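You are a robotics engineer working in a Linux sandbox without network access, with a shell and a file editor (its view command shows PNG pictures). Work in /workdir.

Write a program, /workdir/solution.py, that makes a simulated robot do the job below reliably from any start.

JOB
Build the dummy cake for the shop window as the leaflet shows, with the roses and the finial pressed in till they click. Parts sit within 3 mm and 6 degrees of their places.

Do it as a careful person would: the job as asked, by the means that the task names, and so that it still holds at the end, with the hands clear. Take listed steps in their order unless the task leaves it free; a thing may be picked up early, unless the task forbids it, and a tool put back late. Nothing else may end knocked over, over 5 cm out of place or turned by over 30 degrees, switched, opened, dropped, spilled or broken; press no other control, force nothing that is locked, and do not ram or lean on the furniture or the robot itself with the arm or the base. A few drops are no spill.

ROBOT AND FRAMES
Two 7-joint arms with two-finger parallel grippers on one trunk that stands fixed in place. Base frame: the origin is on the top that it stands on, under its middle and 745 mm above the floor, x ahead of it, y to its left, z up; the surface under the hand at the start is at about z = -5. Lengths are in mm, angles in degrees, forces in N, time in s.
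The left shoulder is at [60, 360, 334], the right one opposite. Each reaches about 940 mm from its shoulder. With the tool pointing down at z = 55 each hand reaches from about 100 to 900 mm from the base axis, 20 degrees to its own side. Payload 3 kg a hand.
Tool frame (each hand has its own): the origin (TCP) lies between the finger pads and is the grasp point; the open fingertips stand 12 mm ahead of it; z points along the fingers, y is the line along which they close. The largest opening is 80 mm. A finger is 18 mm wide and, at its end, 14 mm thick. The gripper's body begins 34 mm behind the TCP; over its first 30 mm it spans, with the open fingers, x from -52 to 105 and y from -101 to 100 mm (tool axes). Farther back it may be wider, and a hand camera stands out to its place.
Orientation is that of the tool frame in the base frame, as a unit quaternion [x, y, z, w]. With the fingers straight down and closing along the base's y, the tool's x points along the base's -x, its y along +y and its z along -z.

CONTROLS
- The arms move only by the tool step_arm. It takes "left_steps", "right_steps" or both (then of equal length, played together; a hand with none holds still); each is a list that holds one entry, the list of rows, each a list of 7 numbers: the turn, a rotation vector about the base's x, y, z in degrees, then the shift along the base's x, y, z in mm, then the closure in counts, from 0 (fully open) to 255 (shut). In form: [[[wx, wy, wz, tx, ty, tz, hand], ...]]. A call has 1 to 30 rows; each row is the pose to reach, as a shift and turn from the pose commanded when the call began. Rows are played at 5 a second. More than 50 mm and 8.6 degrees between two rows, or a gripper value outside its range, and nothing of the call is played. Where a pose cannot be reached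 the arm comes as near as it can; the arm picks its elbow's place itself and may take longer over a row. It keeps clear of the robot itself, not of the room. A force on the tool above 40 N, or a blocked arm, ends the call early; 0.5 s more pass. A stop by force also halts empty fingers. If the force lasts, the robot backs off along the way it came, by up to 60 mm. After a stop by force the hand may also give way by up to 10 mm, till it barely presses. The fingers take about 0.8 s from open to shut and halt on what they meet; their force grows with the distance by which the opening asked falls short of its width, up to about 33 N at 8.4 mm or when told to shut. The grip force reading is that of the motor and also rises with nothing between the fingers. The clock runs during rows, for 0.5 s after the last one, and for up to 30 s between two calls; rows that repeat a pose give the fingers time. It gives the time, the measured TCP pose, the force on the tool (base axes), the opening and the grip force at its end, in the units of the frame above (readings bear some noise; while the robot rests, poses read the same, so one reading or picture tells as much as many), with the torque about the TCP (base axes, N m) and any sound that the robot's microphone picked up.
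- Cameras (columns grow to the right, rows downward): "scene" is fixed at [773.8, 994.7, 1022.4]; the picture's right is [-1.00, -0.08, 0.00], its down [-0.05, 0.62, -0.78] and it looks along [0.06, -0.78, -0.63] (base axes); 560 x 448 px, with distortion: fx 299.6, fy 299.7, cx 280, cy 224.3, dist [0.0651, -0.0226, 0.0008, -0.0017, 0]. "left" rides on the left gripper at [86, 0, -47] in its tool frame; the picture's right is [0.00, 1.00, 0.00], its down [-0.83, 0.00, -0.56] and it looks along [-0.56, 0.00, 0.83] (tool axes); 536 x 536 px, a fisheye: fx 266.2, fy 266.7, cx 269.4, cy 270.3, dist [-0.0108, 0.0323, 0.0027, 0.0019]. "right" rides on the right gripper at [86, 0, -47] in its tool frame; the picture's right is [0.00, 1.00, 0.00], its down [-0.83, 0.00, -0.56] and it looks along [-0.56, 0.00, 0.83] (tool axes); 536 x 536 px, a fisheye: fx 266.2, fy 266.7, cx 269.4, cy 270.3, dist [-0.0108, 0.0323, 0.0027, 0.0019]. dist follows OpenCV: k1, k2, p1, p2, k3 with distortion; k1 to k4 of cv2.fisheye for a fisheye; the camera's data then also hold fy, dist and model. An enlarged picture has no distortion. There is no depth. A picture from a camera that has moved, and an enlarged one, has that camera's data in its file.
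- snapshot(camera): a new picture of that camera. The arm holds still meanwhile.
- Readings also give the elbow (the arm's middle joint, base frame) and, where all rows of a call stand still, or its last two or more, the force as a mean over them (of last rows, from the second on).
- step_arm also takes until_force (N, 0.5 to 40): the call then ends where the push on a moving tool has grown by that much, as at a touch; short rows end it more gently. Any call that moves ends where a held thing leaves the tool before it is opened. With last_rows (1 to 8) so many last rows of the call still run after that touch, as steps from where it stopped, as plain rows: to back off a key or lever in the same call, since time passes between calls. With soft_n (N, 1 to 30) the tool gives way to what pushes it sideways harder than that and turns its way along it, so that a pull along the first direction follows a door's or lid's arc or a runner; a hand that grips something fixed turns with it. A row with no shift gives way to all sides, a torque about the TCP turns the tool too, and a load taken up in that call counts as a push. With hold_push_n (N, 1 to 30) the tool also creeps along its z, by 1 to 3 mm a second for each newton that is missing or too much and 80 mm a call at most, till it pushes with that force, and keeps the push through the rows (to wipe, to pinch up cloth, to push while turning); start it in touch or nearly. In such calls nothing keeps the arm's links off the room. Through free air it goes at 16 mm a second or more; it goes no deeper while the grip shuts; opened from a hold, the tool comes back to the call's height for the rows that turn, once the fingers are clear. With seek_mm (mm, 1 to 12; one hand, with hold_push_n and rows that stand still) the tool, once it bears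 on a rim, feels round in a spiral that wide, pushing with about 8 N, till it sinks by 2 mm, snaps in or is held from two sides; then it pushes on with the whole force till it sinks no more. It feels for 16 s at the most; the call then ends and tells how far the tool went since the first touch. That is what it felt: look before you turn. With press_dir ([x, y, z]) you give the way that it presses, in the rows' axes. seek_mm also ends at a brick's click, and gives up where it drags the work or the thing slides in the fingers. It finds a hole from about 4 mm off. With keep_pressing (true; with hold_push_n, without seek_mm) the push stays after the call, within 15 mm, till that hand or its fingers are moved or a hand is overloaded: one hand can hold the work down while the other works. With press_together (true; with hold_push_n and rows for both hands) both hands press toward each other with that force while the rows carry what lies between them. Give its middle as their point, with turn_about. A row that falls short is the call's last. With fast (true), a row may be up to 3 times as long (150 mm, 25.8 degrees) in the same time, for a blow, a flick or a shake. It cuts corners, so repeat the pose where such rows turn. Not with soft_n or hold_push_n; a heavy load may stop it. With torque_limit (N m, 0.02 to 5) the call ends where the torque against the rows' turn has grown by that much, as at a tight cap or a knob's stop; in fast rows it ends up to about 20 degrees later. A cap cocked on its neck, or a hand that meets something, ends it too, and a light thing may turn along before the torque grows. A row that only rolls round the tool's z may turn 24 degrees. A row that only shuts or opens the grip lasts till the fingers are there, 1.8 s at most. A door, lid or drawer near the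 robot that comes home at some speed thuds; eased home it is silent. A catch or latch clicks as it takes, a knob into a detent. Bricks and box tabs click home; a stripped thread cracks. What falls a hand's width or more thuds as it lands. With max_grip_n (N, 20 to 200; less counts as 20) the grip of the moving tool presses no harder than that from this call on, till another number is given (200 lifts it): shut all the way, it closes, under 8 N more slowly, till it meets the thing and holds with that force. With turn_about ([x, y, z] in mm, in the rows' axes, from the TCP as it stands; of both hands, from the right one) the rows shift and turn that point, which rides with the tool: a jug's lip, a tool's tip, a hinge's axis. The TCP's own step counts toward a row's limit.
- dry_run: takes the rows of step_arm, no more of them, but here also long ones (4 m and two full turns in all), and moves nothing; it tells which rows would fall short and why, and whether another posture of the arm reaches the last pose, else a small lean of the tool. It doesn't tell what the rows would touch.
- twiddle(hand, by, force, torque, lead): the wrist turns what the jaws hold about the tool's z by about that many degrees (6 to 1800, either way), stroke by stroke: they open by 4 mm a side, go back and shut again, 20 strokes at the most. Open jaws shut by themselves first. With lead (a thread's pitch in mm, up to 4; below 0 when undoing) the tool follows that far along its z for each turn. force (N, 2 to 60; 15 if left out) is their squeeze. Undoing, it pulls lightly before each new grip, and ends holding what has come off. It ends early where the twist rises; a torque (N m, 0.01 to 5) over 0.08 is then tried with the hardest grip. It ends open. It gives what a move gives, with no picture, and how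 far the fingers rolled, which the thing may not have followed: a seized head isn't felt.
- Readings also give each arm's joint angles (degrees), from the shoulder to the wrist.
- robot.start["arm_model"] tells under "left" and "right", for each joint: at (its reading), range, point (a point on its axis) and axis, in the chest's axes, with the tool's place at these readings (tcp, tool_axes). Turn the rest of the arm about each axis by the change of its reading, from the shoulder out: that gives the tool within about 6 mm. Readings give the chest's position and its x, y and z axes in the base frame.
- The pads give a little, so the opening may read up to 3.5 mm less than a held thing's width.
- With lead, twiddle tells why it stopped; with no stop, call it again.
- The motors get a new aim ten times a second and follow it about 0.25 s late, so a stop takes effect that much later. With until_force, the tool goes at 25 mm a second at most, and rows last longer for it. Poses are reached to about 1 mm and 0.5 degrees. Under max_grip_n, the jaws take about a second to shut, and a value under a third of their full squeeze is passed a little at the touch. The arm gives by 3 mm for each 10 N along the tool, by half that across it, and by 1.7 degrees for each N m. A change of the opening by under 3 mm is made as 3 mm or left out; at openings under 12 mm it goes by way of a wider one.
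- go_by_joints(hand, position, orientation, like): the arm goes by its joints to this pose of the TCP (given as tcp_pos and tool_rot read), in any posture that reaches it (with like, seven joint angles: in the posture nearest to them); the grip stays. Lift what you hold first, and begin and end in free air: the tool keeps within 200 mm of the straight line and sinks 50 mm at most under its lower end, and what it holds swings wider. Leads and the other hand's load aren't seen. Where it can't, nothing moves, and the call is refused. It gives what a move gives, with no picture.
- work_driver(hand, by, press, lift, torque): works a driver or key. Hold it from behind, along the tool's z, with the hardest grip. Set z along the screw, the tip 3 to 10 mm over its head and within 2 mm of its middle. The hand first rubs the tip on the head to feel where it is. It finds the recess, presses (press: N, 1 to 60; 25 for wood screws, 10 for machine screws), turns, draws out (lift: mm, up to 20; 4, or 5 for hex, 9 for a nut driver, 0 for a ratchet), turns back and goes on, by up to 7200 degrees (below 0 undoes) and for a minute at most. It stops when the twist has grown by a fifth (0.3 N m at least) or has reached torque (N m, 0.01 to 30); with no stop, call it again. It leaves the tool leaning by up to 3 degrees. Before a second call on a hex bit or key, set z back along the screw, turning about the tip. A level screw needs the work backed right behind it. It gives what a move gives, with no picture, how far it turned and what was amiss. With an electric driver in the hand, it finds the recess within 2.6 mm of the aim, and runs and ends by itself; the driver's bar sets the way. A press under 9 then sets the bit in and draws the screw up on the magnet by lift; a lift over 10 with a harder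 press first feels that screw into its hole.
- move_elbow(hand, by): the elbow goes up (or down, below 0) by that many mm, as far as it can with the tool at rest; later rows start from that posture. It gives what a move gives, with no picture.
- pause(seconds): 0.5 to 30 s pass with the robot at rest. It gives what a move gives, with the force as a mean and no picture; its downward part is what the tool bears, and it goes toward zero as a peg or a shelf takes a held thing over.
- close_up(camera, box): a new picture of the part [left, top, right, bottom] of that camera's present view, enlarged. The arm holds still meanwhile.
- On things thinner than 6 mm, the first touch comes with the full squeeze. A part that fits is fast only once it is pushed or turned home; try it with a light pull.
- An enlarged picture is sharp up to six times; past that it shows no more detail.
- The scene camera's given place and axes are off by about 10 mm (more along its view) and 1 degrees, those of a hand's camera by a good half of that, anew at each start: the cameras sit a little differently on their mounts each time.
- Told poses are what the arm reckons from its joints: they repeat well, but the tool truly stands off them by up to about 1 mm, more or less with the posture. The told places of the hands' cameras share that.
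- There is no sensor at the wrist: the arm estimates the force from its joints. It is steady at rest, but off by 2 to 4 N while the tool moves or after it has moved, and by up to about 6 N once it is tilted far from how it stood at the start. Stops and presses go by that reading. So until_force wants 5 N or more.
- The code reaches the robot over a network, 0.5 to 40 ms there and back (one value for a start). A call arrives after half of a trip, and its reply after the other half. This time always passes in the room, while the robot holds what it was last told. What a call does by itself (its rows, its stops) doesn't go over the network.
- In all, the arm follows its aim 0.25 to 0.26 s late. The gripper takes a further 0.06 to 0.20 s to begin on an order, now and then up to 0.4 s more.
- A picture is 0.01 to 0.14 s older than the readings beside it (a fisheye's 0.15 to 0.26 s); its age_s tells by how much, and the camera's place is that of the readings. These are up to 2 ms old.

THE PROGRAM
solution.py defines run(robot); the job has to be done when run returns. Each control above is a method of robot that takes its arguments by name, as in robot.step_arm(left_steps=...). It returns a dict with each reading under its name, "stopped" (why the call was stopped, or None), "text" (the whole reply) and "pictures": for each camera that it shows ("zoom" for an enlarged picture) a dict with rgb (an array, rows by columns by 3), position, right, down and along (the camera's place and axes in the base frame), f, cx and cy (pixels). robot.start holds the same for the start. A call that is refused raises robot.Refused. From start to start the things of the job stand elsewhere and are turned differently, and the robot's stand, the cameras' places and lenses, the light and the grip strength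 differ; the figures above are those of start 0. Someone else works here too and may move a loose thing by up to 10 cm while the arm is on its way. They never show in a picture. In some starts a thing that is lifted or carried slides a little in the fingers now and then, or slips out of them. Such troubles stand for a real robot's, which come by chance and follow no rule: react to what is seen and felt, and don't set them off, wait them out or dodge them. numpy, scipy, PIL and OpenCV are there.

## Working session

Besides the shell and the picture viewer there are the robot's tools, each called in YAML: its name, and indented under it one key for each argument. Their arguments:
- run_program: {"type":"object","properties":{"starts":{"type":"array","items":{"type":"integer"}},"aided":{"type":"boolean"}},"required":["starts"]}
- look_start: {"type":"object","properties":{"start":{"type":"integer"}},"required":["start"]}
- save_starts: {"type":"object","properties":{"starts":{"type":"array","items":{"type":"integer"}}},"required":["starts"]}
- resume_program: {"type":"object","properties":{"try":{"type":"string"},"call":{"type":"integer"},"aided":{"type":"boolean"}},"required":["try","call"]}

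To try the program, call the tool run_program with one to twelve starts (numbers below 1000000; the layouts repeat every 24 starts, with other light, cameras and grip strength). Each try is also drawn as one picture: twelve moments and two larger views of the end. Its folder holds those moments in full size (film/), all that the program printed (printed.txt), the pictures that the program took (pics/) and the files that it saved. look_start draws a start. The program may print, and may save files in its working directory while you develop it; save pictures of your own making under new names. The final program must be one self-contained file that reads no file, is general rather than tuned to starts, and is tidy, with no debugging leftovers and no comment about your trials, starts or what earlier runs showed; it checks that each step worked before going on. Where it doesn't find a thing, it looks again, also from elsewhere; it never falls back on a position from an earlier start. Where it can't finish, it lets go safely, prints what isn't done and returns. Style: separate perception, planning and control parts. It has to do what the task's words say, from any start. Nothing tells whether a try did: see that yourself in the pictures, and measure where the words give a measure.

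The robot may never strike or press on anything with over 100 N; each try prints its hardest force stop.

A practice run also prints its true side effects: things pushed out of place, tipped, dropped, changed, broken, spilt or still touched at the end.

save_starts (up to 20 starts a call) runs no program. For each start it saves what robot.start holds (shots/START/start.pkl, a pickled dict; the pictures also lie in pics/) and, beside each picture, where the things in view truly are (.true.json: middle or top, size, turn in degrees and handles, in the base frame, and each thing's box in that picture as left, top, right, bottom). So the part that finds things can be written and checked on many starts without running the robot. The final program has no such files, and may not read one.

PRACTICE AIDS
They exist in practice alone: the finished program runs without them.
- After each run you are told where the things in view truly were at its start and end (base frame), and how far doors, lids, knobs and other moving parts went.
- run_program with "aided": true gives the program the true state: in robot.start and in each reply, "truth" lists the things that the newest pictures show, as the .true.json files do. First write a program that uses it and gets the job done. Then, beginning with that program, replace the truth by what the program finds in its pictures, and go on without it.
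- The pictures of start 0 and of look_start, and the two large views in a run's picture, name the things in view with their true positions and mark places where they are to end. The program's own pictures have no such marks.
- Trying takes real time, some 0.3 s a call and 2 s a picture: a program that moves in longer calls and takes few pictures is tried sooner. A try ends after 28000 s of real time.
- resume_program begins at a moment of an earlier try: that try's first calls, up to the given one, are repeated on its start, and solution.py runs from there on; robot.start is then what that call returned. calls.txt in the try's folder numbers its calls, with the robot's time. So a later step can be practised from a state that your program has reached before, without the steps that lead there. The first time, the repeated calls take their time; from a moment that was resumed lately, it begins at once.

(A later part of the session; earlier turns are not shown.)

```bash
cd /workdir && cat src/d_parts.py
```

```text
# ======================================================================================
# Perception: fitting the parts' shapes to pictures
# ======================================================================================

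# A picture's evidence has a layer for each colour, then six for edges of six directions.
EDGES = len(COLOURS)


def finger_hulls(tool, width):
    """The pads and shanks of a hand's fingers as convex solids."""
    pad = grid([-9, 9], [0, 14], [-6, 12.4])
    shank = np.vstack([grid([-9, 9], [4, 14], [-6]), grid([-10.5, 10.5], [0, 26.5], [-26, -40])])
    return [carry(tool, (solid + width / 2 * Y) * [1, side, 1])
            for solid in (pad, shank) for side in (1, -1)]


def wood_colour(view, kit, clear, px_per_mm):
    """The colour of the wood round each pixel: a median over the same surface."""
    size = np.maximum(view.size * min(1.0, 0.4 / px_per_mm), 16).astype(int).tolist()
    small = cv2.resize(view.rgb, size, interpolation=cv2.INTER_AREA)
    table = grid(*np.linspace(*kit.table[:, :2], 30).T, kit.table[1:, 2])
    surfaces = (view.clear_of([kit.at(grid(*block.T)) for block in (BOARD, RACK)])
                + view.clear_of([kit.at(table)]))
    neutral = (np.indices(size[::-1]).sum(0) % 2 * 255).astype(np.uint8)[..., None]
    wood = np.zeros_like(view.rgb)
    for surface in np.unique(surfaces):
        pure = cv2.resize(255 * clear * (surfaces == surface), size, interpolation=cv2.INTER_AREA) > 220
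        padded = np.pad(np.where(pure[..., None], small, neutral), [(14, 14), (14, 14), (0, 0)], "reflect")
        median = cv2.resize(cv2.medianBlur(padded, 29)[14:-14, 14:-14], view.size.tolist())
        wood = np.where(surfaces[..., None] == surface, median, wood)
    return wood.astype(np.float32)


def balanced(rgb, white):
    """The red, green and blue planes without the camera's colour cast."""
    red, green, blue = np.moveaxis(rgb / white.astype(np.float32), -1, 0) + 8
    green = np.where(rgb[..., 1] > 248, np.maximum(green, blue), green)
    return np.where(rgb[..., 0] > 248, np.maximum(red, green), red), green, blue


def colour_evidence(view, kit, clear):
    """For each pixel and layer: a vote between -100 (no) and 100 (yes)."""
    px = view.px_per_mm(view.on_plane(view.size / 2, kit.at(BOARD[1])))
    softness = max(0.7, 0.25 * px)
    red, green, blue = balanced(blur(view.rgb.astype(np.float32), softness), view.camera.white)
    r, g, b = balanced(wood_colour(view, kit, clear, px), view.camera.white)

    def most(wood):
        return cv2.dilate(wood, disc(max(1, 1.5 * px)))

    def least(*votes):
        return np.min(votes, axis=0)

    warm, rich = np.log(red / green), np.log(green / blue)
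    warmer, richer = warm - most(np.log(r / g)), rich - most(np.log(g / b))
    darker = np.log(g / green)
    odd = np.minimum((norm(np.dstack([0.5 * darker, 2 * warmer, richer])) - 0.3) / 0.15, 0)
    leafy = least((-warm - 0.12) / 0.12, (green - red - 5) / 5)
    white = least((0.2 - np.hypot(1.3 * warm, rich)) / 0.08, (blue - 1.1 * most(b) - 12) / 15)
    pink = least((0.5 * red + blue - 1.5 * green - most(np.maximum(0.5 * r + b - 1.5 * g, 0)) - 10) / 10,
                 (warm - 0.1) / 0.08, (0.3 - rich) / 0.1)
    sunny = np.max([(green - blue - 1.15 * most(g - b) - 12) / 12, (richer - 0.65) / 0.3,
                    (warmer - 0.28 * np.maximum(richer, 0) - 0.02 - 3 / g) / 0.04], axis=0)
    sunny = least(sunny, (rich - 0.25) / 0.1)
    gold = least(np.maximum(sunny, odd), -leafy, -pink)
    icing = least((0.3 - np.hypot(2.2 * warm, rich)) / 0.1, (green - 70) / 20)
    votes = [white, leafy, least(np.maximum(pink, odd - 0.3), -leafy, -sunny, -white),
             least(gold, -white), np.maximum(gold, np.minimum(white, 0.4)), icing, 0 * icing]

    down, right = np.gradient(np.log(np.dstack([red, green, blue]) + 15), axis=(0, 1))
    doubled = ((right + 1j * down) ** 2).sum(2) * (softness / 0.07) ** 2
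    doubled = doubled / np.maximum(np.sqrt(abs(doubled)), abs(doubled) / 1.8 + 1e-6)
    cosine, sine = blur(doubled.real, 0.35 * px), blur(doubled.imag, 0.35 * px)
    votes += [np.maximum(c * cosine + s * sine, -0.2) - 0.3 for c, s, _ in ring(1, np.arange(0, 360, 60)).tolist()]
    return np.dstack([np.clip(100 * vote, -100, 100).astype(np.int8) for vote in votes])


@cache
def samples(shape, count=384):
    """For every 5 degrees between a shape's axis and the line of sight: points spread evenly
    over what shows of it and along its edges, their colours (EDGES on an edge), the edges'
    directions, and the area (mm2) that all of them stand for."""
    table, step = [], shape.radius / 40
    for angle in np.radians(np.arange(0, 181, 5) + 0.01):
        toward = np.array([np.sin(angle), 0, np.cos(angle)])
        up, half = np.cross(toward, Y), shape.length / 2 * toward[0] + shape.radius + 3 * step
        across, along = np.arange(-43, 44) * step, np.arange(-half, half, step)
        origins = shape.length / 2 * Z + 100 * toward + across[:, None, None] * Y + along[:, None] * up
        runs, bands = shape.cast(origins, -toward)
        seen = np.isfinite(runs)
        drawing = (seen * (shape.colours[bands] + 1)).astype(np.float32)
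        rim = drawing > cv2.erode(drawing, disc(1))
        directions = heading(np.dstack(np.gradient(blur(drawing, 1.5))))[seen]
        colours = np.where(rim, EDGES, shape.colours[bands])[seen]
        weights = np.select([colours == EDGES, colours == COLOURS.index("white")], [7, 2], 1) * step ** 2
        order = np.argsort(colours, kind="stable")
        shares = (0.5 + np.arange(count) * (5 ** 0.5 - 1) / 2) % 1
        picks = order[np.searchsorted(np.cumsum(weights[order]), shares * weights.sum())]
        points = origins[seen] - runs[seen, None] * toward - shape.length / 2 * Z
        table.append((points[picks], colours[picks], directions[picks], weights.sum()))
    return tuple(np.array(column) for column in zip(*table))


class Matcher:
    """Compares guesses at a shape's place with the evidence in some pictures. A guess is a
    row that holds the centre and then the axis, as long as half the shape."""

    def __init__(self, shape, views, masks):
        self.shape, self.views, self.masks = shape, views, masks

    def votes(self, guesses, count):
        """For each guess: the sum of the votes for it and the area (mm2) that could vote."""
        points, colours, directions, areas = samples(self.shape)
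        centres, axes = guesses[:, :3], unit(guesses[:, 3:])
        total, shown = np.zeros((2, len(guesses)))
        for view, mask in zip(self.views, self.masks):
            toward = view.position - centres
            k, frames = np.round(angle_between(toward, axes) / 5).astype(int), frame_along(axes, toward)
            pixels = view.project(carry(pose(frames, centres), points[k, :count]))
            x, y = np.moveaxis(np.clip(pixels + 0.5, 0, view.size - 1).astype(int), -1, 0)
            roll = heading(view.project(centres + frames[..., 1]) - view.project(centres))
            layers = colours[k, :count]
            layers = layers + (layers == EDGES) * ((roll[:, None] - directions[k, :count] + 375).astype(int) // 30 % 6)
            total += areas[k] * (view.evidence[y, x, layers] * mask[y, x]).mean(1) / 100
            shown += areas[k] * mask[y, x].mean(1)
        return total, shown

    def best(self, guesses, penalty, spread=3.0):
        """The best part near the guesses, the votes for it and the area that voted."""
        def score(rows, spread):
            rows[:, 3:] = unit(rows[:, 3:]) * self.shape.length / 2
            return self.votes(rows, 64 if spread > 1 else 192)[0] - penalty(rows) * len(self.views)

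        rows = climb(score, guesses, np.geomspace(spread, 1.1, 6), keep=24, brood=10)
        slides = np.linspace(-0.3, 0.3, 9)[:, None] * np.r_[rows[0, 3:], 0, 0, 0]
        ways = [climb(score, start, np.geomspace(1, 0.15, 8), keep=5, brood=14)[0]
                for start in (rows, rows[0] * [1, 1, 1, -1, -1, -1] + slides)]
        total, shown = self.votes(np.array(ways), 384)
        k = np.argmax(total - penalty(np.array(ways)) * len(self.views))
        return Part(self.shape, ways[k][:3] - ways[k][3:], unit(ways[k][3:])), total[k], shown[k]


def hover(shape, kit, guesses):
    """How far each guess floats over what it would lie on."""
    centres, axes = guesses[:, :3], unit(guesses[:, 3:])
    if shape.is_tier:
        under = ring(shape.radius, np.arange(0, 360, 15), -shape.length / 2)
    else:
        z = np.linspace(0.05, shape.length - 0.05, 20)
        under = np.column_stack([0.95 * shape.radius_at(z), 0 * z, z - shape.length / 2])
    points = carry(pose(frame_along(axes, [1e-4, 0, -1]), centres), under)
    return (points[..., 2] - kit.ground(points)).min(1)


def guesses_on_ray(shape, kit, eye, ray, count=1500):
    """Ways in which a shape can rest so that a line of sight passes through it."""
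    random = np.random.default_rng(0)
    axes = random.normal(size=(count, 3))
    axes[::2, 2] *= 0.2
    axes[::5] = 0.03 * axes[::5] + Z
    axes = unit(0.06 * axes + Z if shape.is_tier else axes)
    offsets = (axes * (shape.length / 2 - random.uniform(0.15, 0.95, (count, 1)) * shape.length)
               + random.normal(size=(count, 3)) * shape.radius / 4)
    guesses = np.hstack([eye + ray * (kit.ground(eye) - eye[2]) / ray[2] + offsets, axes])
    for _ in range(3):
        guesses[:, :3] -= hover(shape, kit, guesses)[:, None] * ray / ray[2]
    return guesses


def outline_points(part, eye):
    """Points on the outlines and colour borders that show from a viewpoint, the directions
    across them, and how far each can be trusted (petals and trimmings are irregular)."""
    shape, spacing = part.shape, part.shape.radius / 14
    frame = pose(frame_along(part.axis, eye - part.foot), part.foot)
    eye, points, tangents = carry(inverse(frame), eye), [], []
    for z, r, rise, flare in zip(shape.z, shape.r, np.diff(shape.z), np.diff(shape.r)):
        angles = np.linspace(0, 360, int(2 * np.pi * r / spacing), endpoint=False)
        points += list(ring(r, angles, z))
        tangents += list(ring(1, angles + 90))
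        cosine = (r + flare / rise * (eye[2] - z)) / eye[0]
        if abs(cosine) < 1:
            for side, share in product((1, -1), np.arange(spacing / 2, rise, spacing) / rise):
                angle = side * np.degrees(np.arccos(cosine))
                points.append(ring(r + share * flare, angle, z + share * rise))
                tangents.append(ring(flare, angle, rise))
    points = np.array(points)
    across = unit(np.cross(tangents, points - eye))
    runs, bands = shape.cast(eye, unit(points + np.c_[[0.02, -0.02]][..., None] * across - eye))
    runs, colours = np.minimum(runs - norm(points - eye), 100), shape.colours[bands]
    shows = (runs.max(0) > -0.2) & ((colours[0] != colours[1]) | (runs.max(0) > 1.5))
    rough = np.isin(colours, [COLOURS.index(name) for name in ("pink", "yellow")]) | (runs > 1.5)
    trust = np.where(rough.all(0), 0.15, 1.0)
    return carry(frame, points[shows]), across[shows] @ frame[:3, :3].T, trust[shows]


def edge_offsets(view, points, across, reach):
    """How far along the given directions (mm) the picture's edges lie from the points."""
    step = min(0.7 / view.px_per_mm(points[0]), reach / 4)
    offsets = np.arange(-reach - 2 * step, reach + 2.5 * step, step)
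    along = np.cross(across, unit(points - view.position))[:, None]
    line = points[:, None] + offsets[:, None] * across[:, None]
    strips = sum(sample(view.rgb, view.project(line + k * step * along)).astype(np.float32)
                 for k in (-4, -2, 0, 2, 4))
    strips = cv2.GaussianBlur(np.sqrt(strips + 150), (5, 1), 1.0)
    return ridge(norm(np.gradient(strips, axis=1)), offsets, np.exp(-(offsets / reach) ** 2))


def refine(part, views, masks, reach, belief=None):
    """Moves a part till its outline lies on the pictures' edges. belief turns the part's foot
    and axis into further errors. Also gives the share of the outline that found an edge."""
    half = part.shape.length / 2

    def moved(x):
        rotation = turn_matrix(np.degrees(part.frame[:3, :2] @ x[3:] / half))
        return pose(rotation, part.centre + x[:3] - rotation @ part.centre)

    for span in np.geomspace(reach, 0.6, 6):
        lines = []
        for view, mask in zip(views, masks):
            points, across, trust = outline_points(part, view.position)
            x, y = np.clip(view.project(points) + 0.5, 0, view.size - 1).astype(int).T
            points, across, trust = (a[mask[y, x] > 0] for a in (points, across, trust))
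            if len(points):
                grain = 0.08 + 0.7 / view.px_per_mm(part.centre)
                offsets, strength = edge_offsets(view, points, across, max(span, 3 * grain))
                lines.append((points, across, offsets, trust, np.minimum(strength / 0.3, 1),
                              np.full(len(points), max(grain, span / 4))))
        if not lines:
            return part, 0.0
        points, across, offsets, trust, strength, grain = map(np.concatenate, zip(*lines))

        def misses(x):
            return (((carry(moved(x), points) - points) * across).sum(1) - offsets) / grain

        def errors(x):
            miss, new = misses(x), part.carried(moved(x))
            return np.r_[trust * strength * np.sign(miss) * np.sqrt(np.log1p(miss ** 2)), 0.2 * x / span,
                         belief(new) if belief else []]

        x = least_squares(errors, np.zeros(5), max_nfev=12).x
        share = np.average((abs(misses(x)) < 1.5) * strength, weights=trust)
        part = part.carried(moved(x))
    return part, share


class Leaflet:
    """The leaflet leans back on its stand between the robot and the cake."""

    LEAN, HEIGHT = 30, 1.85     # its height is counted in half widths

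    def __init__(self, views, kit):
        level = kit.at(TABLE[1])[2] + 4.5
        across = np.r_[np.linspace(-0.95, 0.95, 16), [1] * 8, [-1] * 8]
        up = np.r_[[0] * 16, np.tile(np.linspace(10, 160, 8), 2)]
        shades = [np.log(blur(view.rgb[..., 2].astype(np.float32), 0.7) + 10) for view in views]

        def frames(rows):
            return pose(turn(Z, rows[:, 2] / 3) @ turn(Y, -self.LEAN), np.insert(rows[:, :2], 2, level, 1))

        def contrast(rows, spread):
            total = 0
            inner, outer = (carry(frames(rows), (across * rows[:, 3:] + np.trunc(across) * out)[..., None] * Y
                                  + (up - (up == 0) * out)[:, None] * Z) for out in (-3 * spread, 3 * spread))
            for view, shade in zip(views, shades):
                step = sample(shade, view.project(inner)) - sample(shade, view.project(outer))
                total += (np.clip(step, -0.3, 1.2) * (norm(view.project(outer) - view.middle) < 265)).sum(1)
            return total

        rows = grid(np.arange(-330, -120, 12), np.arange(-195, 200, 15), np.arange(-75, 76, 12), [205])
        rows += [*kit.centre[:2], 3 * kit.yaw, 0]
        best = climb(contrast, rows, np.geomspace(7, 0.7, 14))[:1]
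        self.contrast = contrast(best, 1)[0] / len(across) / len(views)
        self.frame, self.half_width = frames(best)[0], best[0, 3]
        self.stand = pose(turn(Z, best[0, 2] / 3), self.frame[:3, 3])
        sides = np.linspace(-self.half_width - 3, self.half_width + 3, 12)
        heights = np.linspace(-3, self.HEIGHT * self.half_width, 12)
        self.corners = np.vstack([carry(self.frame, grid([0], sides, heights)),
                                  carry(self.stand, grid([-220], sides, [0]))])


class Scene:
    """What is known of the table: the fixed things, the loose parts and the built ones."""

    SURE = 0.25         # the least mean vote for a part
    NEAREST = 200       # the robot's own foot reaches nearly this far ahead

    def __init__(self, kit, leaflet):
        self.kit, self.leaflet, self.loose, self.built = kit, leaflet, [], []

    def missing(self):
        names = [part.shape.name for part in self.loose + self.built]
        return [name for name, count in COUNTS.items() if names.count(name) < count]

    def on_table(self, point):
        return point[0] > self.NEAREST and over(self.kit.table + [[0, 20, 0], [10, -20, 0]], self.kit.local(point))

    def mask(self, view, leave_out=None):
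        """The pixels of a picture in which nothing known stands."""
        known = [self.kit.bottom_tier] + [p for p in self.loose + self.built
                                          if view.shows(p.centre, -p.shape.length * view.px_per_mm(p.centre) - 200)]
        fixed = [*view.blinds, self.leaflet.corners]
        if view.evidence is None:
            view.evidence = colour_evidence(view, self.kit, view.clear_of(fixed + [h for p in known for h in p.hulls()]))
        return view.clear_of(fixed + [h for p in known if p is not leave_out for h in p.hulls(0.5)])

    def matcher(self, shape, views, point, leave_out=None):
        """A matcher that uses, from each viewpoint, the picture that shows a point best."""
        chosen = []
        for view in sorted(views, key=lambda v: -v.px_per_mm(point)
                           * (1 + 2 * v.shows(point, 35 * v.px_per_mm(point)))):
            if view.shows(point) and all(norm(view.position - v.position) > 20 for v in chosen):
                chosen.append(view)
        return Matcher(shape, chosen[:3], [self.mask(view, leave_out) for view in chosen[:3]])

    def resting(self, matcher, guesses, spread=3.0):
        """The best resting part near the guesses, or None if the pictures hardly show one."""
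        shape = matcher.shape
        area = samples(shape)[3].mean()

        def penalty(rows):
            gap = hover(shape, self.kit, rows)
            on_its_tip = (shape.name == "pillar") & (rows[:, 5] < -0.9 * shape.length / 2)
            return area * 0.01 * (np.where(gap < 0, -gap, np.minimum(gap, 3 + 0.3 * gap)) + 30 * on_its_tip)

        part, votes, shown = matcher.best(guesses, penalty, spread)
        share = votes / max(shown, 0.4 * area * len(matcher.views), 1)
        if shape.is_tier and share > 0.1:
            part, share = refine(part, matcher.views, matcher.masks, 4,
                                 lambda p: 5 * hover(shape, self.kit, np.r_[p.centre, p.axis][None]))
            share -= 0.15
        part.merit = share ** 2 * votes / len(matcher.views or [0])
        part.share = share
        return part if share > self.SURE and self.on_table(part.centre) else None

    def seeds(self, view, colour, size):
        """Unexplained patches of a colour over the table: strength, picture and pixel."""
        mask = self.mask(view)
        px = view.px_per_mm(view.on_plane(view.size / 2, self.kit.at(BOARD[1])))
        votes = np.where(mask, view.evidence[..., COLOURS.index(colour)], -100)
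        patches = blur(votes.astype(np.float32), size * px)
        for pixel in peaks(patches, min(2 * size * px, 12), 0.0)[:30]:
            if self.on_table(view.on_plane(pixel, self.kit.at(BOARD[1]))):
                yield patches[int(pixel[1]), int(pixel[0])] * px, view, pixel

    def discover(self, views):
        """Adds the parts that the pictures show and that are not known yet."""
        for colour, size, names in (("icing", 16, ["middle tier", "top tier"]),
                                    ("pink", 3, ["pink rose"]),
                                    ("green", 2, ["pink rose", "yellow rose"]),
                                    ("gold", 3, ["yellow rose", "pillar", "finial"]),
                                    ("white", 1.5, ["yellow rose", "pillar", "finial"])):
            tried, shapes = [], [self.kit.shapes[name] for name in names]
            seeds = [seed for view in views for seed in self.seeds(view, colour, size)]
            for _, view, pixel in sorted(seeds, key=lambda seed: -seed[0]):
                point = view.on_plane(pixel, self.kit.at(RACK[1]))
                if (len(tried) > 10 or any(norm(point - p) < 6 + 2 * size for p in tried)
                        or not self.mask(view)[int(pixel[1]), int(pixel[0])]):
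                    continue
                found = [self.resting(self.matcher(shape, views, point),
                                      guesses_on_ray(shape, self.kit, view.position, view.rays(pixel)))
                         for shape in shapes]
                part = max(filter(None, found), key=lambda p: p.merit, default=None)
                if part is None or any(part.overlaps(other) for other in self.loose + self.built):
                    tried.append(point)
                    continue
                self.loose.append(part)
                for view in views:
                    if part.shape.is_tier and view.shows(part.centre, -100):
                        view.evidence = None
```

```bash
cd /workdir && cat src/f_chain.py src/g_planner.py src/h_arm.py
```

```text
# ======================================================================================
# Planning: the arms' kinematics
# ======================================================================================

class Chain:
    """Forward and inverse kinematics of one arm, for many postures at once."""

    MARGINS = np.array([[15, 15], [15, 15], [15, 15], [32, 9], [15, 15], [15, 15], [16, 16]])

    def __init__(self, model, chest):
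        self.at, self.chest = np.array(model["at"]), chest
        self.points, self.axes = np.array(model["point"]), unit(model["axis"])
        self.tool = pose(Rotation.from_matrix(np.transpose(model["tool_axes"])).as_matrix(),
                         model["tcp"])
        self.low, self.high = (np.array(model["range"]) + self.MARGINS * [1, -1]).T
        self.shoulder = carry(chest, self.points[0])

    def forward(self, joints):
        """For rows of joint angles: the tool's poses, the joints' places and their axes."""
        angles = np.radians(np.atleast_2d(joints) - self.at)[..., None, None]
        rotation = np.tile(self.chest[:3, :3], (len(angles), 1, 1))
        origin, places, axes = self.chest[:3, 3], [], []
        for i, (point, axis) in enumerate(zip(self.points, self.axes)):
            places.append(rotation @ point + origin)
            axes.append(rotation @ axis)
            k = np.cross(np.eye(3), axis)
            rotation = rotation @ (np.eye(3) + np.sin(angles[:, i]) * k
                                   + (1 - np.cos(angles[:, i])) * (k @ k))
            origin = places[-1] - rotation @ point
        return pose(rotation, origin) @ self.tool, np.stack(places, 1), np.stack(axes, 1)

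    def plain_posture(self, goals):
        """First guesses: the elbow up, the arm and the wrist turned toward each goal."""
        joints = np.tile([0.0, 20, 0, 115, 0, 50, 0], (len(goals), 1))
        joints[:, 0] = heading(goals[:, :3, 3] - 150 * goals[:, :3, 2] - self.shoulder) * self.axes[0, 2]
        tools, _, axes = self.forward(joints)
        rest = np.swapaxes(tools[:, :3, :3], 1, 2) @ goals[:, :3, :3]
        roll = np.degrees(np.arctan2(rest[:, 1, 0] - rest[:, 0, 1], rest[:, 0, 0] + rest[:, 1, 1]))
        joints[:, 6] = roll * np.sign(axes[0, 6] @ tools[0, :3, 2])
        return joints

    def converge(self, goals, joints):
        """Newton's method with the upper arm's twist held. Also gives a cost for each posture,
        which is infinite where the goal is missed or a joint comes too near its end."""
        joints, free = joints.copy(), [0, 1, 3, 4, 5, 6]
        for _ in range(16):
            tools, places, axes = self.forward(joints)
            twist = turn_vector(goals[:, :3, :3] @ np.swapaxes(tools[:, :3, :3], 1, 2))
            error = np.hstack([(goals - tools)[:, :3, 3] / 300, np.radians(twist)])
            if norm(error).max() < 1e-4:
                break
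            rates = np.concatenate([np.cross(axes, tools[:, None, :3, 3] - places) / 300, axes], 2)[:, free]
            normal = rates @ np.swapaxes(rates, 1, 2) + 1e-3 * np.eye(6)
            step = np.linalg.solve(normal, rates @ error[..., None])[..., 0]
            joints[:, free] += np.degrees(step / np.maximum(1, abs(step).max(1) / 0.45)[:, None])
        middle = (self.low + self.high) / 2
        joints = (joints - middle + 180) % 360 - 180 + middle
        spare = np.minimum(joints - self.low, self.high - joints).min(1)
        cost = abs(joints[:, 2]) / 20 + np.maximum(0, 1 - spare / 12)
        return joints, np.where((norm(error) < 3e-3) & (spare > 0), cost, np.inf)

    def solve(self, goals):
        """The most comfortable posture for each goal, and its cost."""
        goals = np.reshape(goals, (-1, 4, 4))
        seeds = self.plain_posture(goals)
        joints, cost = self.converge(goals, seeds)
        for twist in (30, -30):
            todo = np.nonzero(np.isinf(cost))[0]
            if len(todo):
                joints[todo], cost[todo] = self.converge(
                    goals[todo], seeds[todo] + twist * np.array([-0.7, 0, 1, 0, 0, 0, 0]))
        return joints, cost


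# ======================================================================================
# Planning: free space, grips and routes
# ======================================================================================

def balls(radius, *axes):
    return grid(*axes, [radius])


# The hand as balls (x, y, z, radius) in the tool's frame; a finger's y counts from its pad.
FINGER = np.vstack([balls(0, np.linspace(-8.8, 8.8, 5), [0, 7, 14], [12.4]),
                    balls(0, [-8.8, 0, 8.8], [0, 14], [3, -6]),
                    balls(5, [-5.5, 5.5], [15], [-16]), balls(5, [-5.5, 5.5], [5, 21.5], [-29])])
BODY = np.vstack([balls(12, [-10, 10], np.linspace(-90, 90, 13), [-46]),
                  balls(27, [0], np.linspace(-78, 78, 6), [-75]),
                  balls(12, [-42, -27], [-30, -10, 10, 30], [-54]),
                  balls(17, [-37], [-25, 0, 25], [-82]),
                  balls(17, [93], [0], [-58]), balls(12, [42, 66], [0], [-64]),
                  balls(54, [0], [0], [-125, -170]), balls(26, [0], [-72, 72], [-135])])
PAD_MIDDLE = 3.0 * Z
HOVER = 75.0        # from this height over a grip the fingers clear every loose part

# Where the pads can take a part: heights over its foot, and its thickness there. It is put
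# in its place by the first; the others serve to fetch it.
GRIP_PLACES = {"pink rose": [(28.5, 22.4), (24.5, 22.4)], "yellow rose": [(28.5, 22.4), (24.5, 22.4)],
               "pillar": [(45, 16.2), (39, 16.2), (29, 16.2), (17, 19.6), (60, 19.6)],
               "finial": [(17, 27.2), (14, 27.2), (41.5, 25.4)],
               "middle tier": [(69, 15.6)], "top tier": [(59.6, 14.8)]}

# A grip's lean is the angle from the tool's x, where the camera is, to the gripped part's
# foot. With these leans the camera sees the foot, and the hand can stand the part upright.
SETTING_LEANS = [30, 40, 45, 50, 55, 60, 65, 75, 90]


@dataclass(eq=False)
class Move:
    """A pose for an arm's tool, with the posture and the opening that go with it."""
    arm: object
    tool: np.ndarray
    posture: np.ndarray
    width: float
    cost: float


def grip_places(shape):
    return shape.scale * np.array(GRIP_PLACES[shape.name])


def grip_axes(axes, closings, leans):
    """The tool's axes for grips across parts' axes."""
    leans = np.radians(leans)[..., None]
    x = -axes * np.cos(leans) - np.cross(closings, axes) * np.sin(leans)
    return np.stack(np.broadcast_arrays(x, closings, np.cross(x, closings)), -1)


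def grip_poses(rotations, points, shifts):
    """Poses with the pads' middle at the points, then shifted (sideways, up) along the pads."""
    closings = rotations[..., 1]
    up = unit(Z - closings * closings[..., 2:])
    return pose(rotations, points - rotations @ PAD_MIDDLE
                + shifts[..., :1] * np.cross(up, closings) + shifts[..., 1:] * up)


def grip_options(part):
    """Ways to grip a part, as arrays: the tool's poses, the part's thickness between the
    pads, the lean (-1 if the grip is not across the axis) and how unsafe the grip is."""
    shape, options = part.shape, []
    level = frame_along(part.axis, Z + 1e-3 * X)
    shifts = grid([0], [0]) if shape.is_tier else grid([0, -4, 4], [0, 2, 3.5, 5, 6.5, 8])

    def add(rotations, height, thickness, leans, risk):
        i, k = grid(range(len(rotations)), range(len(shifts))).astype(int).T
        tools = grip_poses(rotations[i], part.at(height), shifts[k])
        thickness, leans, risk = (np.broadcast_to(a, len(rotations))[i] for a in (thickness, leans, risk))
        risk = risk + (norm(shifts[k]) / 6) ** 4 + norm(shifts[k]) / 10 + 6 * tools[:, 2, 1] ** 2
        leans = np.where((tools[:, :3, :3] @ PAD_MIDDLE + tools[:, :3, 3] - part.at(height)) @ part.axis > -1, leans, -1)
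        sane = (tools[:, 2, 2] < -0.38) & (abs(tools[:, 2, 1]) < 0.6)
        options.append((tools[sane], thickness[sane], leans[sane], risk[sane]))

    for place, (height, thickness) in enumerate(grip_places(shape)):
        leans = [90] if shape.is_tier else range(0, 360, 15) if place else SETTING_LEANS
        rolls, leans = grid(np.arange(0, 360, 15), leans).T
        add(grip_axes(part.axis, ring(1, rolls) @ level.T, leans), height, thickness,
            -1 if place else leans, 0.5 * max(0, place - 1))
    if not shape.is_tier:
        rolls, ends = grid(np.arange(-45, 46, 15), [1, -1]).T
        closings, ahead = ends[:, None] * part.axis, -ring(1, rolls) @ level.T
        add(np.stack([np.cross(closings, ahead), closings, ahead], -1), shape.length / 2, shape.length, -1, 2.5)
    if shape.is_rose:
        plumb = np.array([tool_down(*angles) for angles in grid(np.arange(0, 360, 10), [-20, 0, 20, 40])])
        skew = abs(plumb[..., 1] @ part.axis)
        add(plumb[skew < 0.8], height, thickness, -1, 1 + 4 * skew[skew < 0.8] ** 2)
    return [np.concatenate(column) for column in zip(*options)]


def cheapest(costs, assess, limit=np.inf, batch=120):
    """The cheapest move. assess turns a batch of indices into moves, adding to their costs."""
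    best, order = None, np.argsort(costs)
    for first in range(0, len(order), batch):
        chosen = order[first:first + batch]
        chosen = chosen[costs[chosen] < limit - 0.3]
        if not len(chosen):
            break
        for move in assess(chosen):
            if move.cost < limit:
                best, limit = move, move.cost
    return best


class Planner:
    def __init__(self, scene, arms):
        self.scene, self.kit, self.arms = scene, scene.kit, arms
        kit, leaflet, half = scene.kit, scene.leaflet, scene.leaflet.half_width + 4
        self.blocks = [(inverse(kit.frame), block * kit.scale) for block in (kit.table, BOARD, RACK)]
        self.blocks += [(inverse(leaflet.frame), np.array([[-8, -half, 0], [2, half, leaflet.HEIGHT * half]])),
                        (inverse(leaflet.stand), np.array([[-220, -half, -9], [0, half, 0]]))]

    def gap(self, spheres, ignore=(), ground=True):
        """The least distance of each set of balls from the things on the table, up to 60 mm."""
        points, radii = spheres[..., :3].reshape(-1, 3), spheres[..., 3].ravel()
        gaps = np.full(len(points), 60.0)
        for into, (low, high) in self.blocks[0 if ground else 3:]:
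            out = abs(carry(into, points) - (low + high) / 2) - (high - low) / 2
            gaps = np.minimum(gaps, norm(np.maximum(out, 0)) + np.minimum(out.max(1), 0) - radii)
        low, high = (points - radii[:, None]).min(0, initial=1e6), (points + radii[:, None]).max(0, initial=-1e6)
        for part in [self.kit.bottom_tier] + self.scene.loose + self.scene.built:
            reach = np.hypot(part.shape.length / 2, part.shape.radius) + 25
            if part not in ignore and norm(np.clip(part.centre, low, high) - part.centre) < reach:
                near = np.nonzero(norm(points - part.centre) - radii < reach)[0]
                gaps[near] = np.minimum(gaps[near], part.distance(points[near]) - radii[near] - 0.5)
        return gaps.reshape(spheres.shape[:-1]).min(-1)

    @staticmethod
    def hand_balls(tools, widths):
        finger = FINGER + np.multiply.outer(np.broadcast_to(widths, len(tools)) / 2, [[0, 1, 0, 0]])
        local = np.concatenate([finger, finger * [1, -1, 1, 1], np.tile(BODY, (len(tools), 1, 1))], 1)
        return np.concatenate([carry(tools, local[..., :3]), local[..., 3:]], 2)

    @staticmethod
    def load_balls(tools, held):
        shape = held.shape
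        if shape.is_tier:
            points = carry(held.frame, ring(shape.radius - 8, np.arange(0, 360, 20), np.c_[[8, 40]]).reshape(-1, 3))
            radii = np.full(len(points), 10.0)
        else:
            z = np.linspace(0.08, 0.92, 9) * shape.length
            points, radii = held.at(z), np.minimum(shape.radius_at(z), np.minimum(z, shape.length - z))
        return np.insert(carry(tools, points), 3, radii, 2)

    @staticmethod
    def arm_balls(arm, postures):
        _, places, axes = arm.chain.forward(postures)
        elbow, wrist, flange = places[:, 3], places[:, 5], places[:, 6]
        points = [elbow + share * (wrist - elbow) for share in (0, 0.25, 0.5, 0.75, 1)]
        points += [wrist + 70 * axes[:, 5], wrist - 70 * axes[:, 5], flange]
        return np.insert(np.stack(points, 1), 3, [100, 100, 90, 85, 70, 60, 60, 65], 2)

    def arm_gap(self, arm, postures, tools):
        """How far an arm's links stay from the things on the table, and arm and hand from
        the other arm."""
        other = next(a for a in self.arms if a is not arm)
        others = np.vstack([self.arm_balls(other, other.joints)[0], self.hand_balls(other.pose[None], 80)[0, ::3]])
        links = self.arm_balls(arm, postures)
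        mine = np.concatenate([links, self.hand_balls(tools, 80)[:, ::3]], 1)[:, :, None]
        apart = norm(mine[..., :3] - others[:, :3]) - mine[..., 3] - others[:, 3]
        return np.minimum(self.gap(links), apart.min((1, 2), initial=60) - 15)

    def assess(self, arm, tools, widths, costs, ignore=(), margin=0.0, rise=HOVER):
        """Yields the index and the move for each pose that the arm can come down to."""
        widths, costs = np.broadcast_to(widths, len(tools)), np.broadcast_to(costs, len(tools))
        k = np.nonzero(norm(tools[:, :3, 3] - 200 * tools[:, :3, 2] - arm.chain.shoulder) < 800)[0]
        gaps = self.gap(self.hand_balls(tools[k], widths[k]), ignore) - margin
        k, gaps = k[gaps > 0.3], gaps[gaps > 0.3]
        if not len(k):
            return
        postures, strain = arm.chain.solve(tools[k])
        k, gaps, postures, strain = (a[np.isfinite(strain)] for a in (k, gaps, postures, strain))
        if not len(k):
            return
        strain += arm.chain.converge(shifted(tools[k], rise * Z), postures)[1]
        room = self.arm_gap(arm, postures, tools[k])
        for height in (12, 30):
            gaps = np.minimum(gaps, self.gap(self.hand_balls(shifted(tools[k], height * Z), widths[k]), ignore))
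        total = (costs[k] + strain / 2 + 1.5 * np.exp(-gaps / 2) + np.exp(-room / 15)
                 + abs(tools[k, 1, 3] - arm.chain.shoulder[1]) / 600)
        for i in np.nonzero(np.isfinite(total) & (room > 3) & (gaps > 0.3))[0]:
            yield k[i], Move(arm, tools[k[i]], postures[i], widths[k[i]], total[i])

    def choose(self, arm, tools, widths=80.0, costs=0.0, **options):
        return min((move for _, move in self.assess(arm, tools, widths, costs, **options)),
                   key=lambda move: move.cost, default=None)

    def setting(self, arm, held, foot, yaws=np.arange(0, 360, 10), **options):
        """How the arm can stand a part, given in the tool's frame, upright on a spot."""
        rotations = turn(Z, yaws) @ swing(held.axis, Z)
        width = grip_places(held.shape)[0, 1] + 9
        return self.choose(arm, pose(rotations, foot - rotations @ held.foot), width, **{"rise": 45, **options})

    def lean_costs(self, arm, shape, foot):
        """For each lean that will do: how hard it is to stand such a part on a spot with it."""
        costs = {}
        for lean in SETTING_LEANS:
            axis = -turn(Y, -lean) @ X
            held = Part(shape, PAD_MIDDLE - axis * grip_places(shape)[0, 0], axis)
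            move = self.setting(arm, held, foot, np.arange(0, 360, 15), margin=0.5 if shape.is_rose else 2)
            if move:
                costs[lean] = move.cost + (max(0, 70 - lean) / 25) ** 2
        return costs

    def grip(self, arm, part, lean_costs, detour=8.0, limit=np.inf, shun=()):
        """The best grip on a part. One whose lean has no cost given is charged the detour
        of laying the part down and gripping it anew; one like a shunned pose costs more."""
        tools, thickness, leans, risk = grip_options(part)
        tilt = angle_between(tools[:, :3, 2], -Z)
        to_level = np.degrees(np.arcsin(np.minimum(abs(tools[:, :3, 2] @ part.axis), 1)))
        direct = np.array([lean_costs.get(lean, np.inf) for lean in leans])
        costs = risk + np.minimum(direct, detour + tilt / 60 + (to_level / 40) ** 4)
        for tool in shun:
            costs += 3 * (np.einsum("nij,ij->n", tools[:, :3, :3], tool[:3, :3]) > 2.85)
        i, spare = grid(range(len(tools)), [9, 4.5]).T
        i = i.astype(int)
        tools, widths, costs = tools[i], np.minimum(thickness[i] + spare, 80), costs[i] + 1.2 * (spare < 9)

        def assess(k):
            hand = self.hand_balls(tools[k], widths[k])
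            k = k[(part.distance(hand[..., :3]) - hand[..., 3]).min(1) > 0.5]
            return [move for _, move in self.assess(arm, tools[k], widths[k], costs[k], [part])]

        return cheapest(costs, assess, limit)

    def free_spots(self, radius):
        """Level places with nothing near them, and a cost for each."""
        spots = self.kit.at(grid(np.arange(-200, 121, 20), np.arange(-533, 534, 26), [0]))
        spots[:, 2] = self.kit.ground(spots)
        around = self.kit.ground(spots[:, None] + ring(radius, np.arange(0, 360, 20)))
        spots = spots[(abs(around - spots[:, 2:]) > 1).sum(1) < 2]
        room = self.gap(np.insert(spots + 10 * Z, 3, radius, 1)[:, None], ground=False)
        costs = (self.kit.at(RACK[1])[2] - spots[:, 2]) / 20 + np.exp(-room / 15)
        return spots[room > 3], costs[room > 3]

    def laying(self, arm, held, lean_costs):
        """How to lay a held part down so that it can be gripped with one of these leans."""
        shape = held.shape
        height, thickness = grip_places(shape)[0]
        spots, spot_costs = self.free_spots(shape.length / 2 + 12)
        spot_costs = spot_costs + norm(spots - arm.pose[:3, 3]) / 500
        k, yaws, leans = grid(np.argsort(spot_costs)[:60], np.arange(0, 360, 30) + self.kit.yaw,
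                              [lean for lean in lean_costs if lean <= 60]).T
        k, axes = k.astype(int), ring(1, yaws)
        centres = spots[k] + (shape.radius + 0.5) * Z
        costs = spot_costs[k] + [lean_costs[lean] for lean in leans]
        regrips = grip_poses(grip_axes(axes, np.cross(Z, axes), leans),
                             centres + (height - shape.length / 2) * axes, np.array([0, 15.0 - shape.radius]))
        slope = np.degrees(np.arcsin(held.axis[2]))

        def lay_for(chosen):
            fits = list(self.assess(arm, regrips[chosen], thickness + 30, costs[chosen]))
            if not fits:
                return []
            i, share = grid(range(len(fits)), [0, 0.25, 0.5, 0.75] if abs(slope) > 20 else [0]).T
            i = i.astype(int)
            j = chosen[[index for index, _ in fits]][i]
            tips = np.radians(-slope * share)[:, None]
            aims = axes[j] * np.cos(tips) + Z * np.sin(tips)
            rotations = frame_along(aims, -Z) @ frame_along(held.axis, Z + 1e-3 * X).T
            rests = centres[j] - (hover(shape, self.kit, np.hstack([centres[j], aims]))[:, None] - 1) * Z
            total = np.array([move.cost for _, move in fits])[i] + abs(slope * share) / 8
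            return [move for _, move in self.assess(arm, pose(rotations, rests - rotations @ held.centre),
                                                    min(arm.width + 12, 80), total)]

        return cheapest(costs + 2, lay_for)

    def route(self, move, held=None):
        """Postures on the way to a move: the lowest arch that keeps well clear of everything."""
        arm, start = move.arm, move.arm.pose
        for level in (0, 140, 200, 270, 340, 410, 480):
            tops = np.array([shifted(tool, max(0, level - tool[2, 3]) * Z) for tool in (start, move.tool)])
            ends = np.array([arm.joints, move.posture])
            vias = np.clip(arm.chain.converge(tops, ends)[0], np.minimum(arm.chain.low, ends),
                           np.maximum(arm.chain.high, ends))
            stops = [ends[0], *vias, ends[1]]
            way = np.vstack([np.linspace(a, b, int(abs(b - a).max() / 2) + 2) for a, b in zip(stops, stops[1:])])
            tools = arm.chain.forward(way)[0]
            gaps = np.minimum(self.gap(self.hand_balls(tools, arm.width)), self.arm_gap(arm, way, tools) + 15)
            if held:
                gaps = np.minimum(gaps, self.gap(self.load_balls(tools, held)))
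            away = [norm(way - way[end]) for end in (0, -1)]
            if (gaps > np.minimum(22, np.minimum(gaps[0] + away[0] / 2, gaps[-1] + away[1] / 2) - 3)).all():
                return stops[1:]
        return None


# ======================================================================================
# Control: one arm
# ======================================================================================

class Setback(Exception):
    """A step did not go as planned; the builder looks again and tries anew."""


class Link:
    """The robot and its latest readings."""

    def __init__(self, robot):
        self.robot, self.readings = robot, robot.start

    def call(self, control, **arguments):
        try:
            reply = getattr(self.robot, control)(**arguments)
        except self.robot.Refused as refusal:
            raise Setback(f"{control} was refused: {refusal}") from refusal
        if "time_s" in reply:
            self.readings = reply
        return reply


def between(start, goal, step, turn_step=8.0):
    """Evenly spaced poses from start (left out) to goal."""
    shift, twist = goal[:3, 3] - start[:3, 3], turn_vector(goal[:3, :3] @ start[:3, :3].T)
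    count = int(np.ceil(max(norm(shift) / step, norm(twist) / turn_step, 1)))
    shares = np.arange(1, count + 1)[:, None] / count
    return list(pose(turn_matrix(shares * twist) @ start[:3, :3], start[:3, 3] + shares * shift))


class Arm:
    def __init__(self, link, name):
        start = link.robot.start
        self.link, self.name, self.side = link, name, 1 if name == "left" else -1
        self.chain = Chain(start["arm_model"][name],
                           pose(np.transpose(start["chest axes"]), start["chest position"]))
        self.camera = Camera()
        self.lens = self.wide_view()
        self.lens_in_tool = inverse(self.pose) @ self.lens.told
        self.closure = int(np.clip(round(255 * (1 - self.width / 80)), 0, 255))

    def reading(self, name):
        return np.array(self.link.readings[f"{self.name}_{name}"], float)

    @property
    def pose(self):
        return pose(Rotation.from_quat(self.reading("tool_rot")).as_matrix(), self.reading("tcp_pos"))

    @property
    def joints(self):
        return self.reading("joint angles")

    @property
    def force(self):
        return self.reading("ft_force")

    @property
    def width(self):
        return float(self.reading("gripper_width"))

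    def play(self, poses, settle=0, **options):
        """Moves through the poses, a row each, and rests for some rows. Gives the reply of
        the last call, which is the first one that was stopped."""
        poses = list(poses) + [poses[-1]] * settle
        for first in range(0, len(poses), 30):
            start = self.pose
            rows = [[*turn_vector(p[:3, :3] @ start[:3, :3].T).tolist(),
                     *(p - start)[:3, 3].tolist(), self.closure] for p in poses[first:first + 30]]
            reply = self.link.call("step_arm", **{f"{self.name}_steps": [rows]}, **options)
            if "out of reach" in reply["text"]:
                raise Setback("the arm fell short")
            if reply["stopped"]:
                break
        return reply

    def follow(self, poses, settle=0):
        """Like play, for free air: any stop is a setback."""
        reply = self.play(poses, settle)
        if reply["stopped"]:
            raise Setback(reply["stopped"])

    def line(self, goal, step=40.0, settle=0):
        self.follow(between(self.pose, goal, step), settle)

    def sweep(self, postures, goal, settle=0):
        """Leads the tool along the way that it takes when the joints turn evenly from each
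        posture to the next, and on to the exact goal."""
        ends = [self.joints, *postures]
        fine = np.vstack([np.linspace(a, b, int(abs(b - a).max() * 3) + 2) for a, b in zip(ends, ends[1:])])
        way = self.chain.forward(fine)[0]
        spans = np.maximum(norm(np.diff(way[:, :3, 3], axis=0)) / 44,
                           norm(turn_vector(way[1:, :3, :3] @ np.swapaxes(way[:-1, :3, :3], 1, 2))) / 7.3)
        run = np.r_[0, np.cumsum(spans)]
        marks = np.linspace(0, run[-1], int(np.ceil(run[-1])) + 1)[1:-1]
        stops = [self.pose, *way[np.searchsorted(run, marks)], goal]
        self.follow([p for a, b in zip(stops, stops[1:]) for p in between(a, b, 48, 8.2)], settle)

    def restore(self, posture):
        """Brings the elbow back to a planned posture if it has wandered, the tool at rest."""
        if abs(self.joints - posture).max() > 14:
            here = self.pose
            self.link.call("go_by_joints", hand=self.name, position=here[:3, 3].tolist(),
                           orientation=Rotation.from_matrix(here[:3, :3]).as_quat().tolist(),
                           like=posture.tolist())

    def wide_view(self):
        return View(self.link.call("snapshot", camera=self.name)["pictures"][self.name], self.camera)

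    def close_view(self, centre, radius):
        """An enlarged picture of a ball of space."""
        frame = self.pose @ self.lens_in_tool @ self.camera.mount
        rim = centre + ring(radius, [0, 90, 180, 270]) @ frame_along(centre - frame[:3, 3], frame[:3, 0]).T
        pixels = self.lens.project(rim, frame)
        low = np.clip(pixels.min(0), 0, self.lens.size - 41)
        high = np.clip(pixels.max(0), low + 40, self.lens.size - 1)
        reply = self.link.call("close_up", camera=self.name, box=np.r_[low, high].round().astype(int).tolist())
        return View(reply["pictures"]["zoom"], self.camera)

    def viewpoint(self, rotation, eye):
        """The tool's pose that puts the camera at the given place."""
        return pose(rotation, eye - rotation @ self.lens_in_tool[:3, 3])
```

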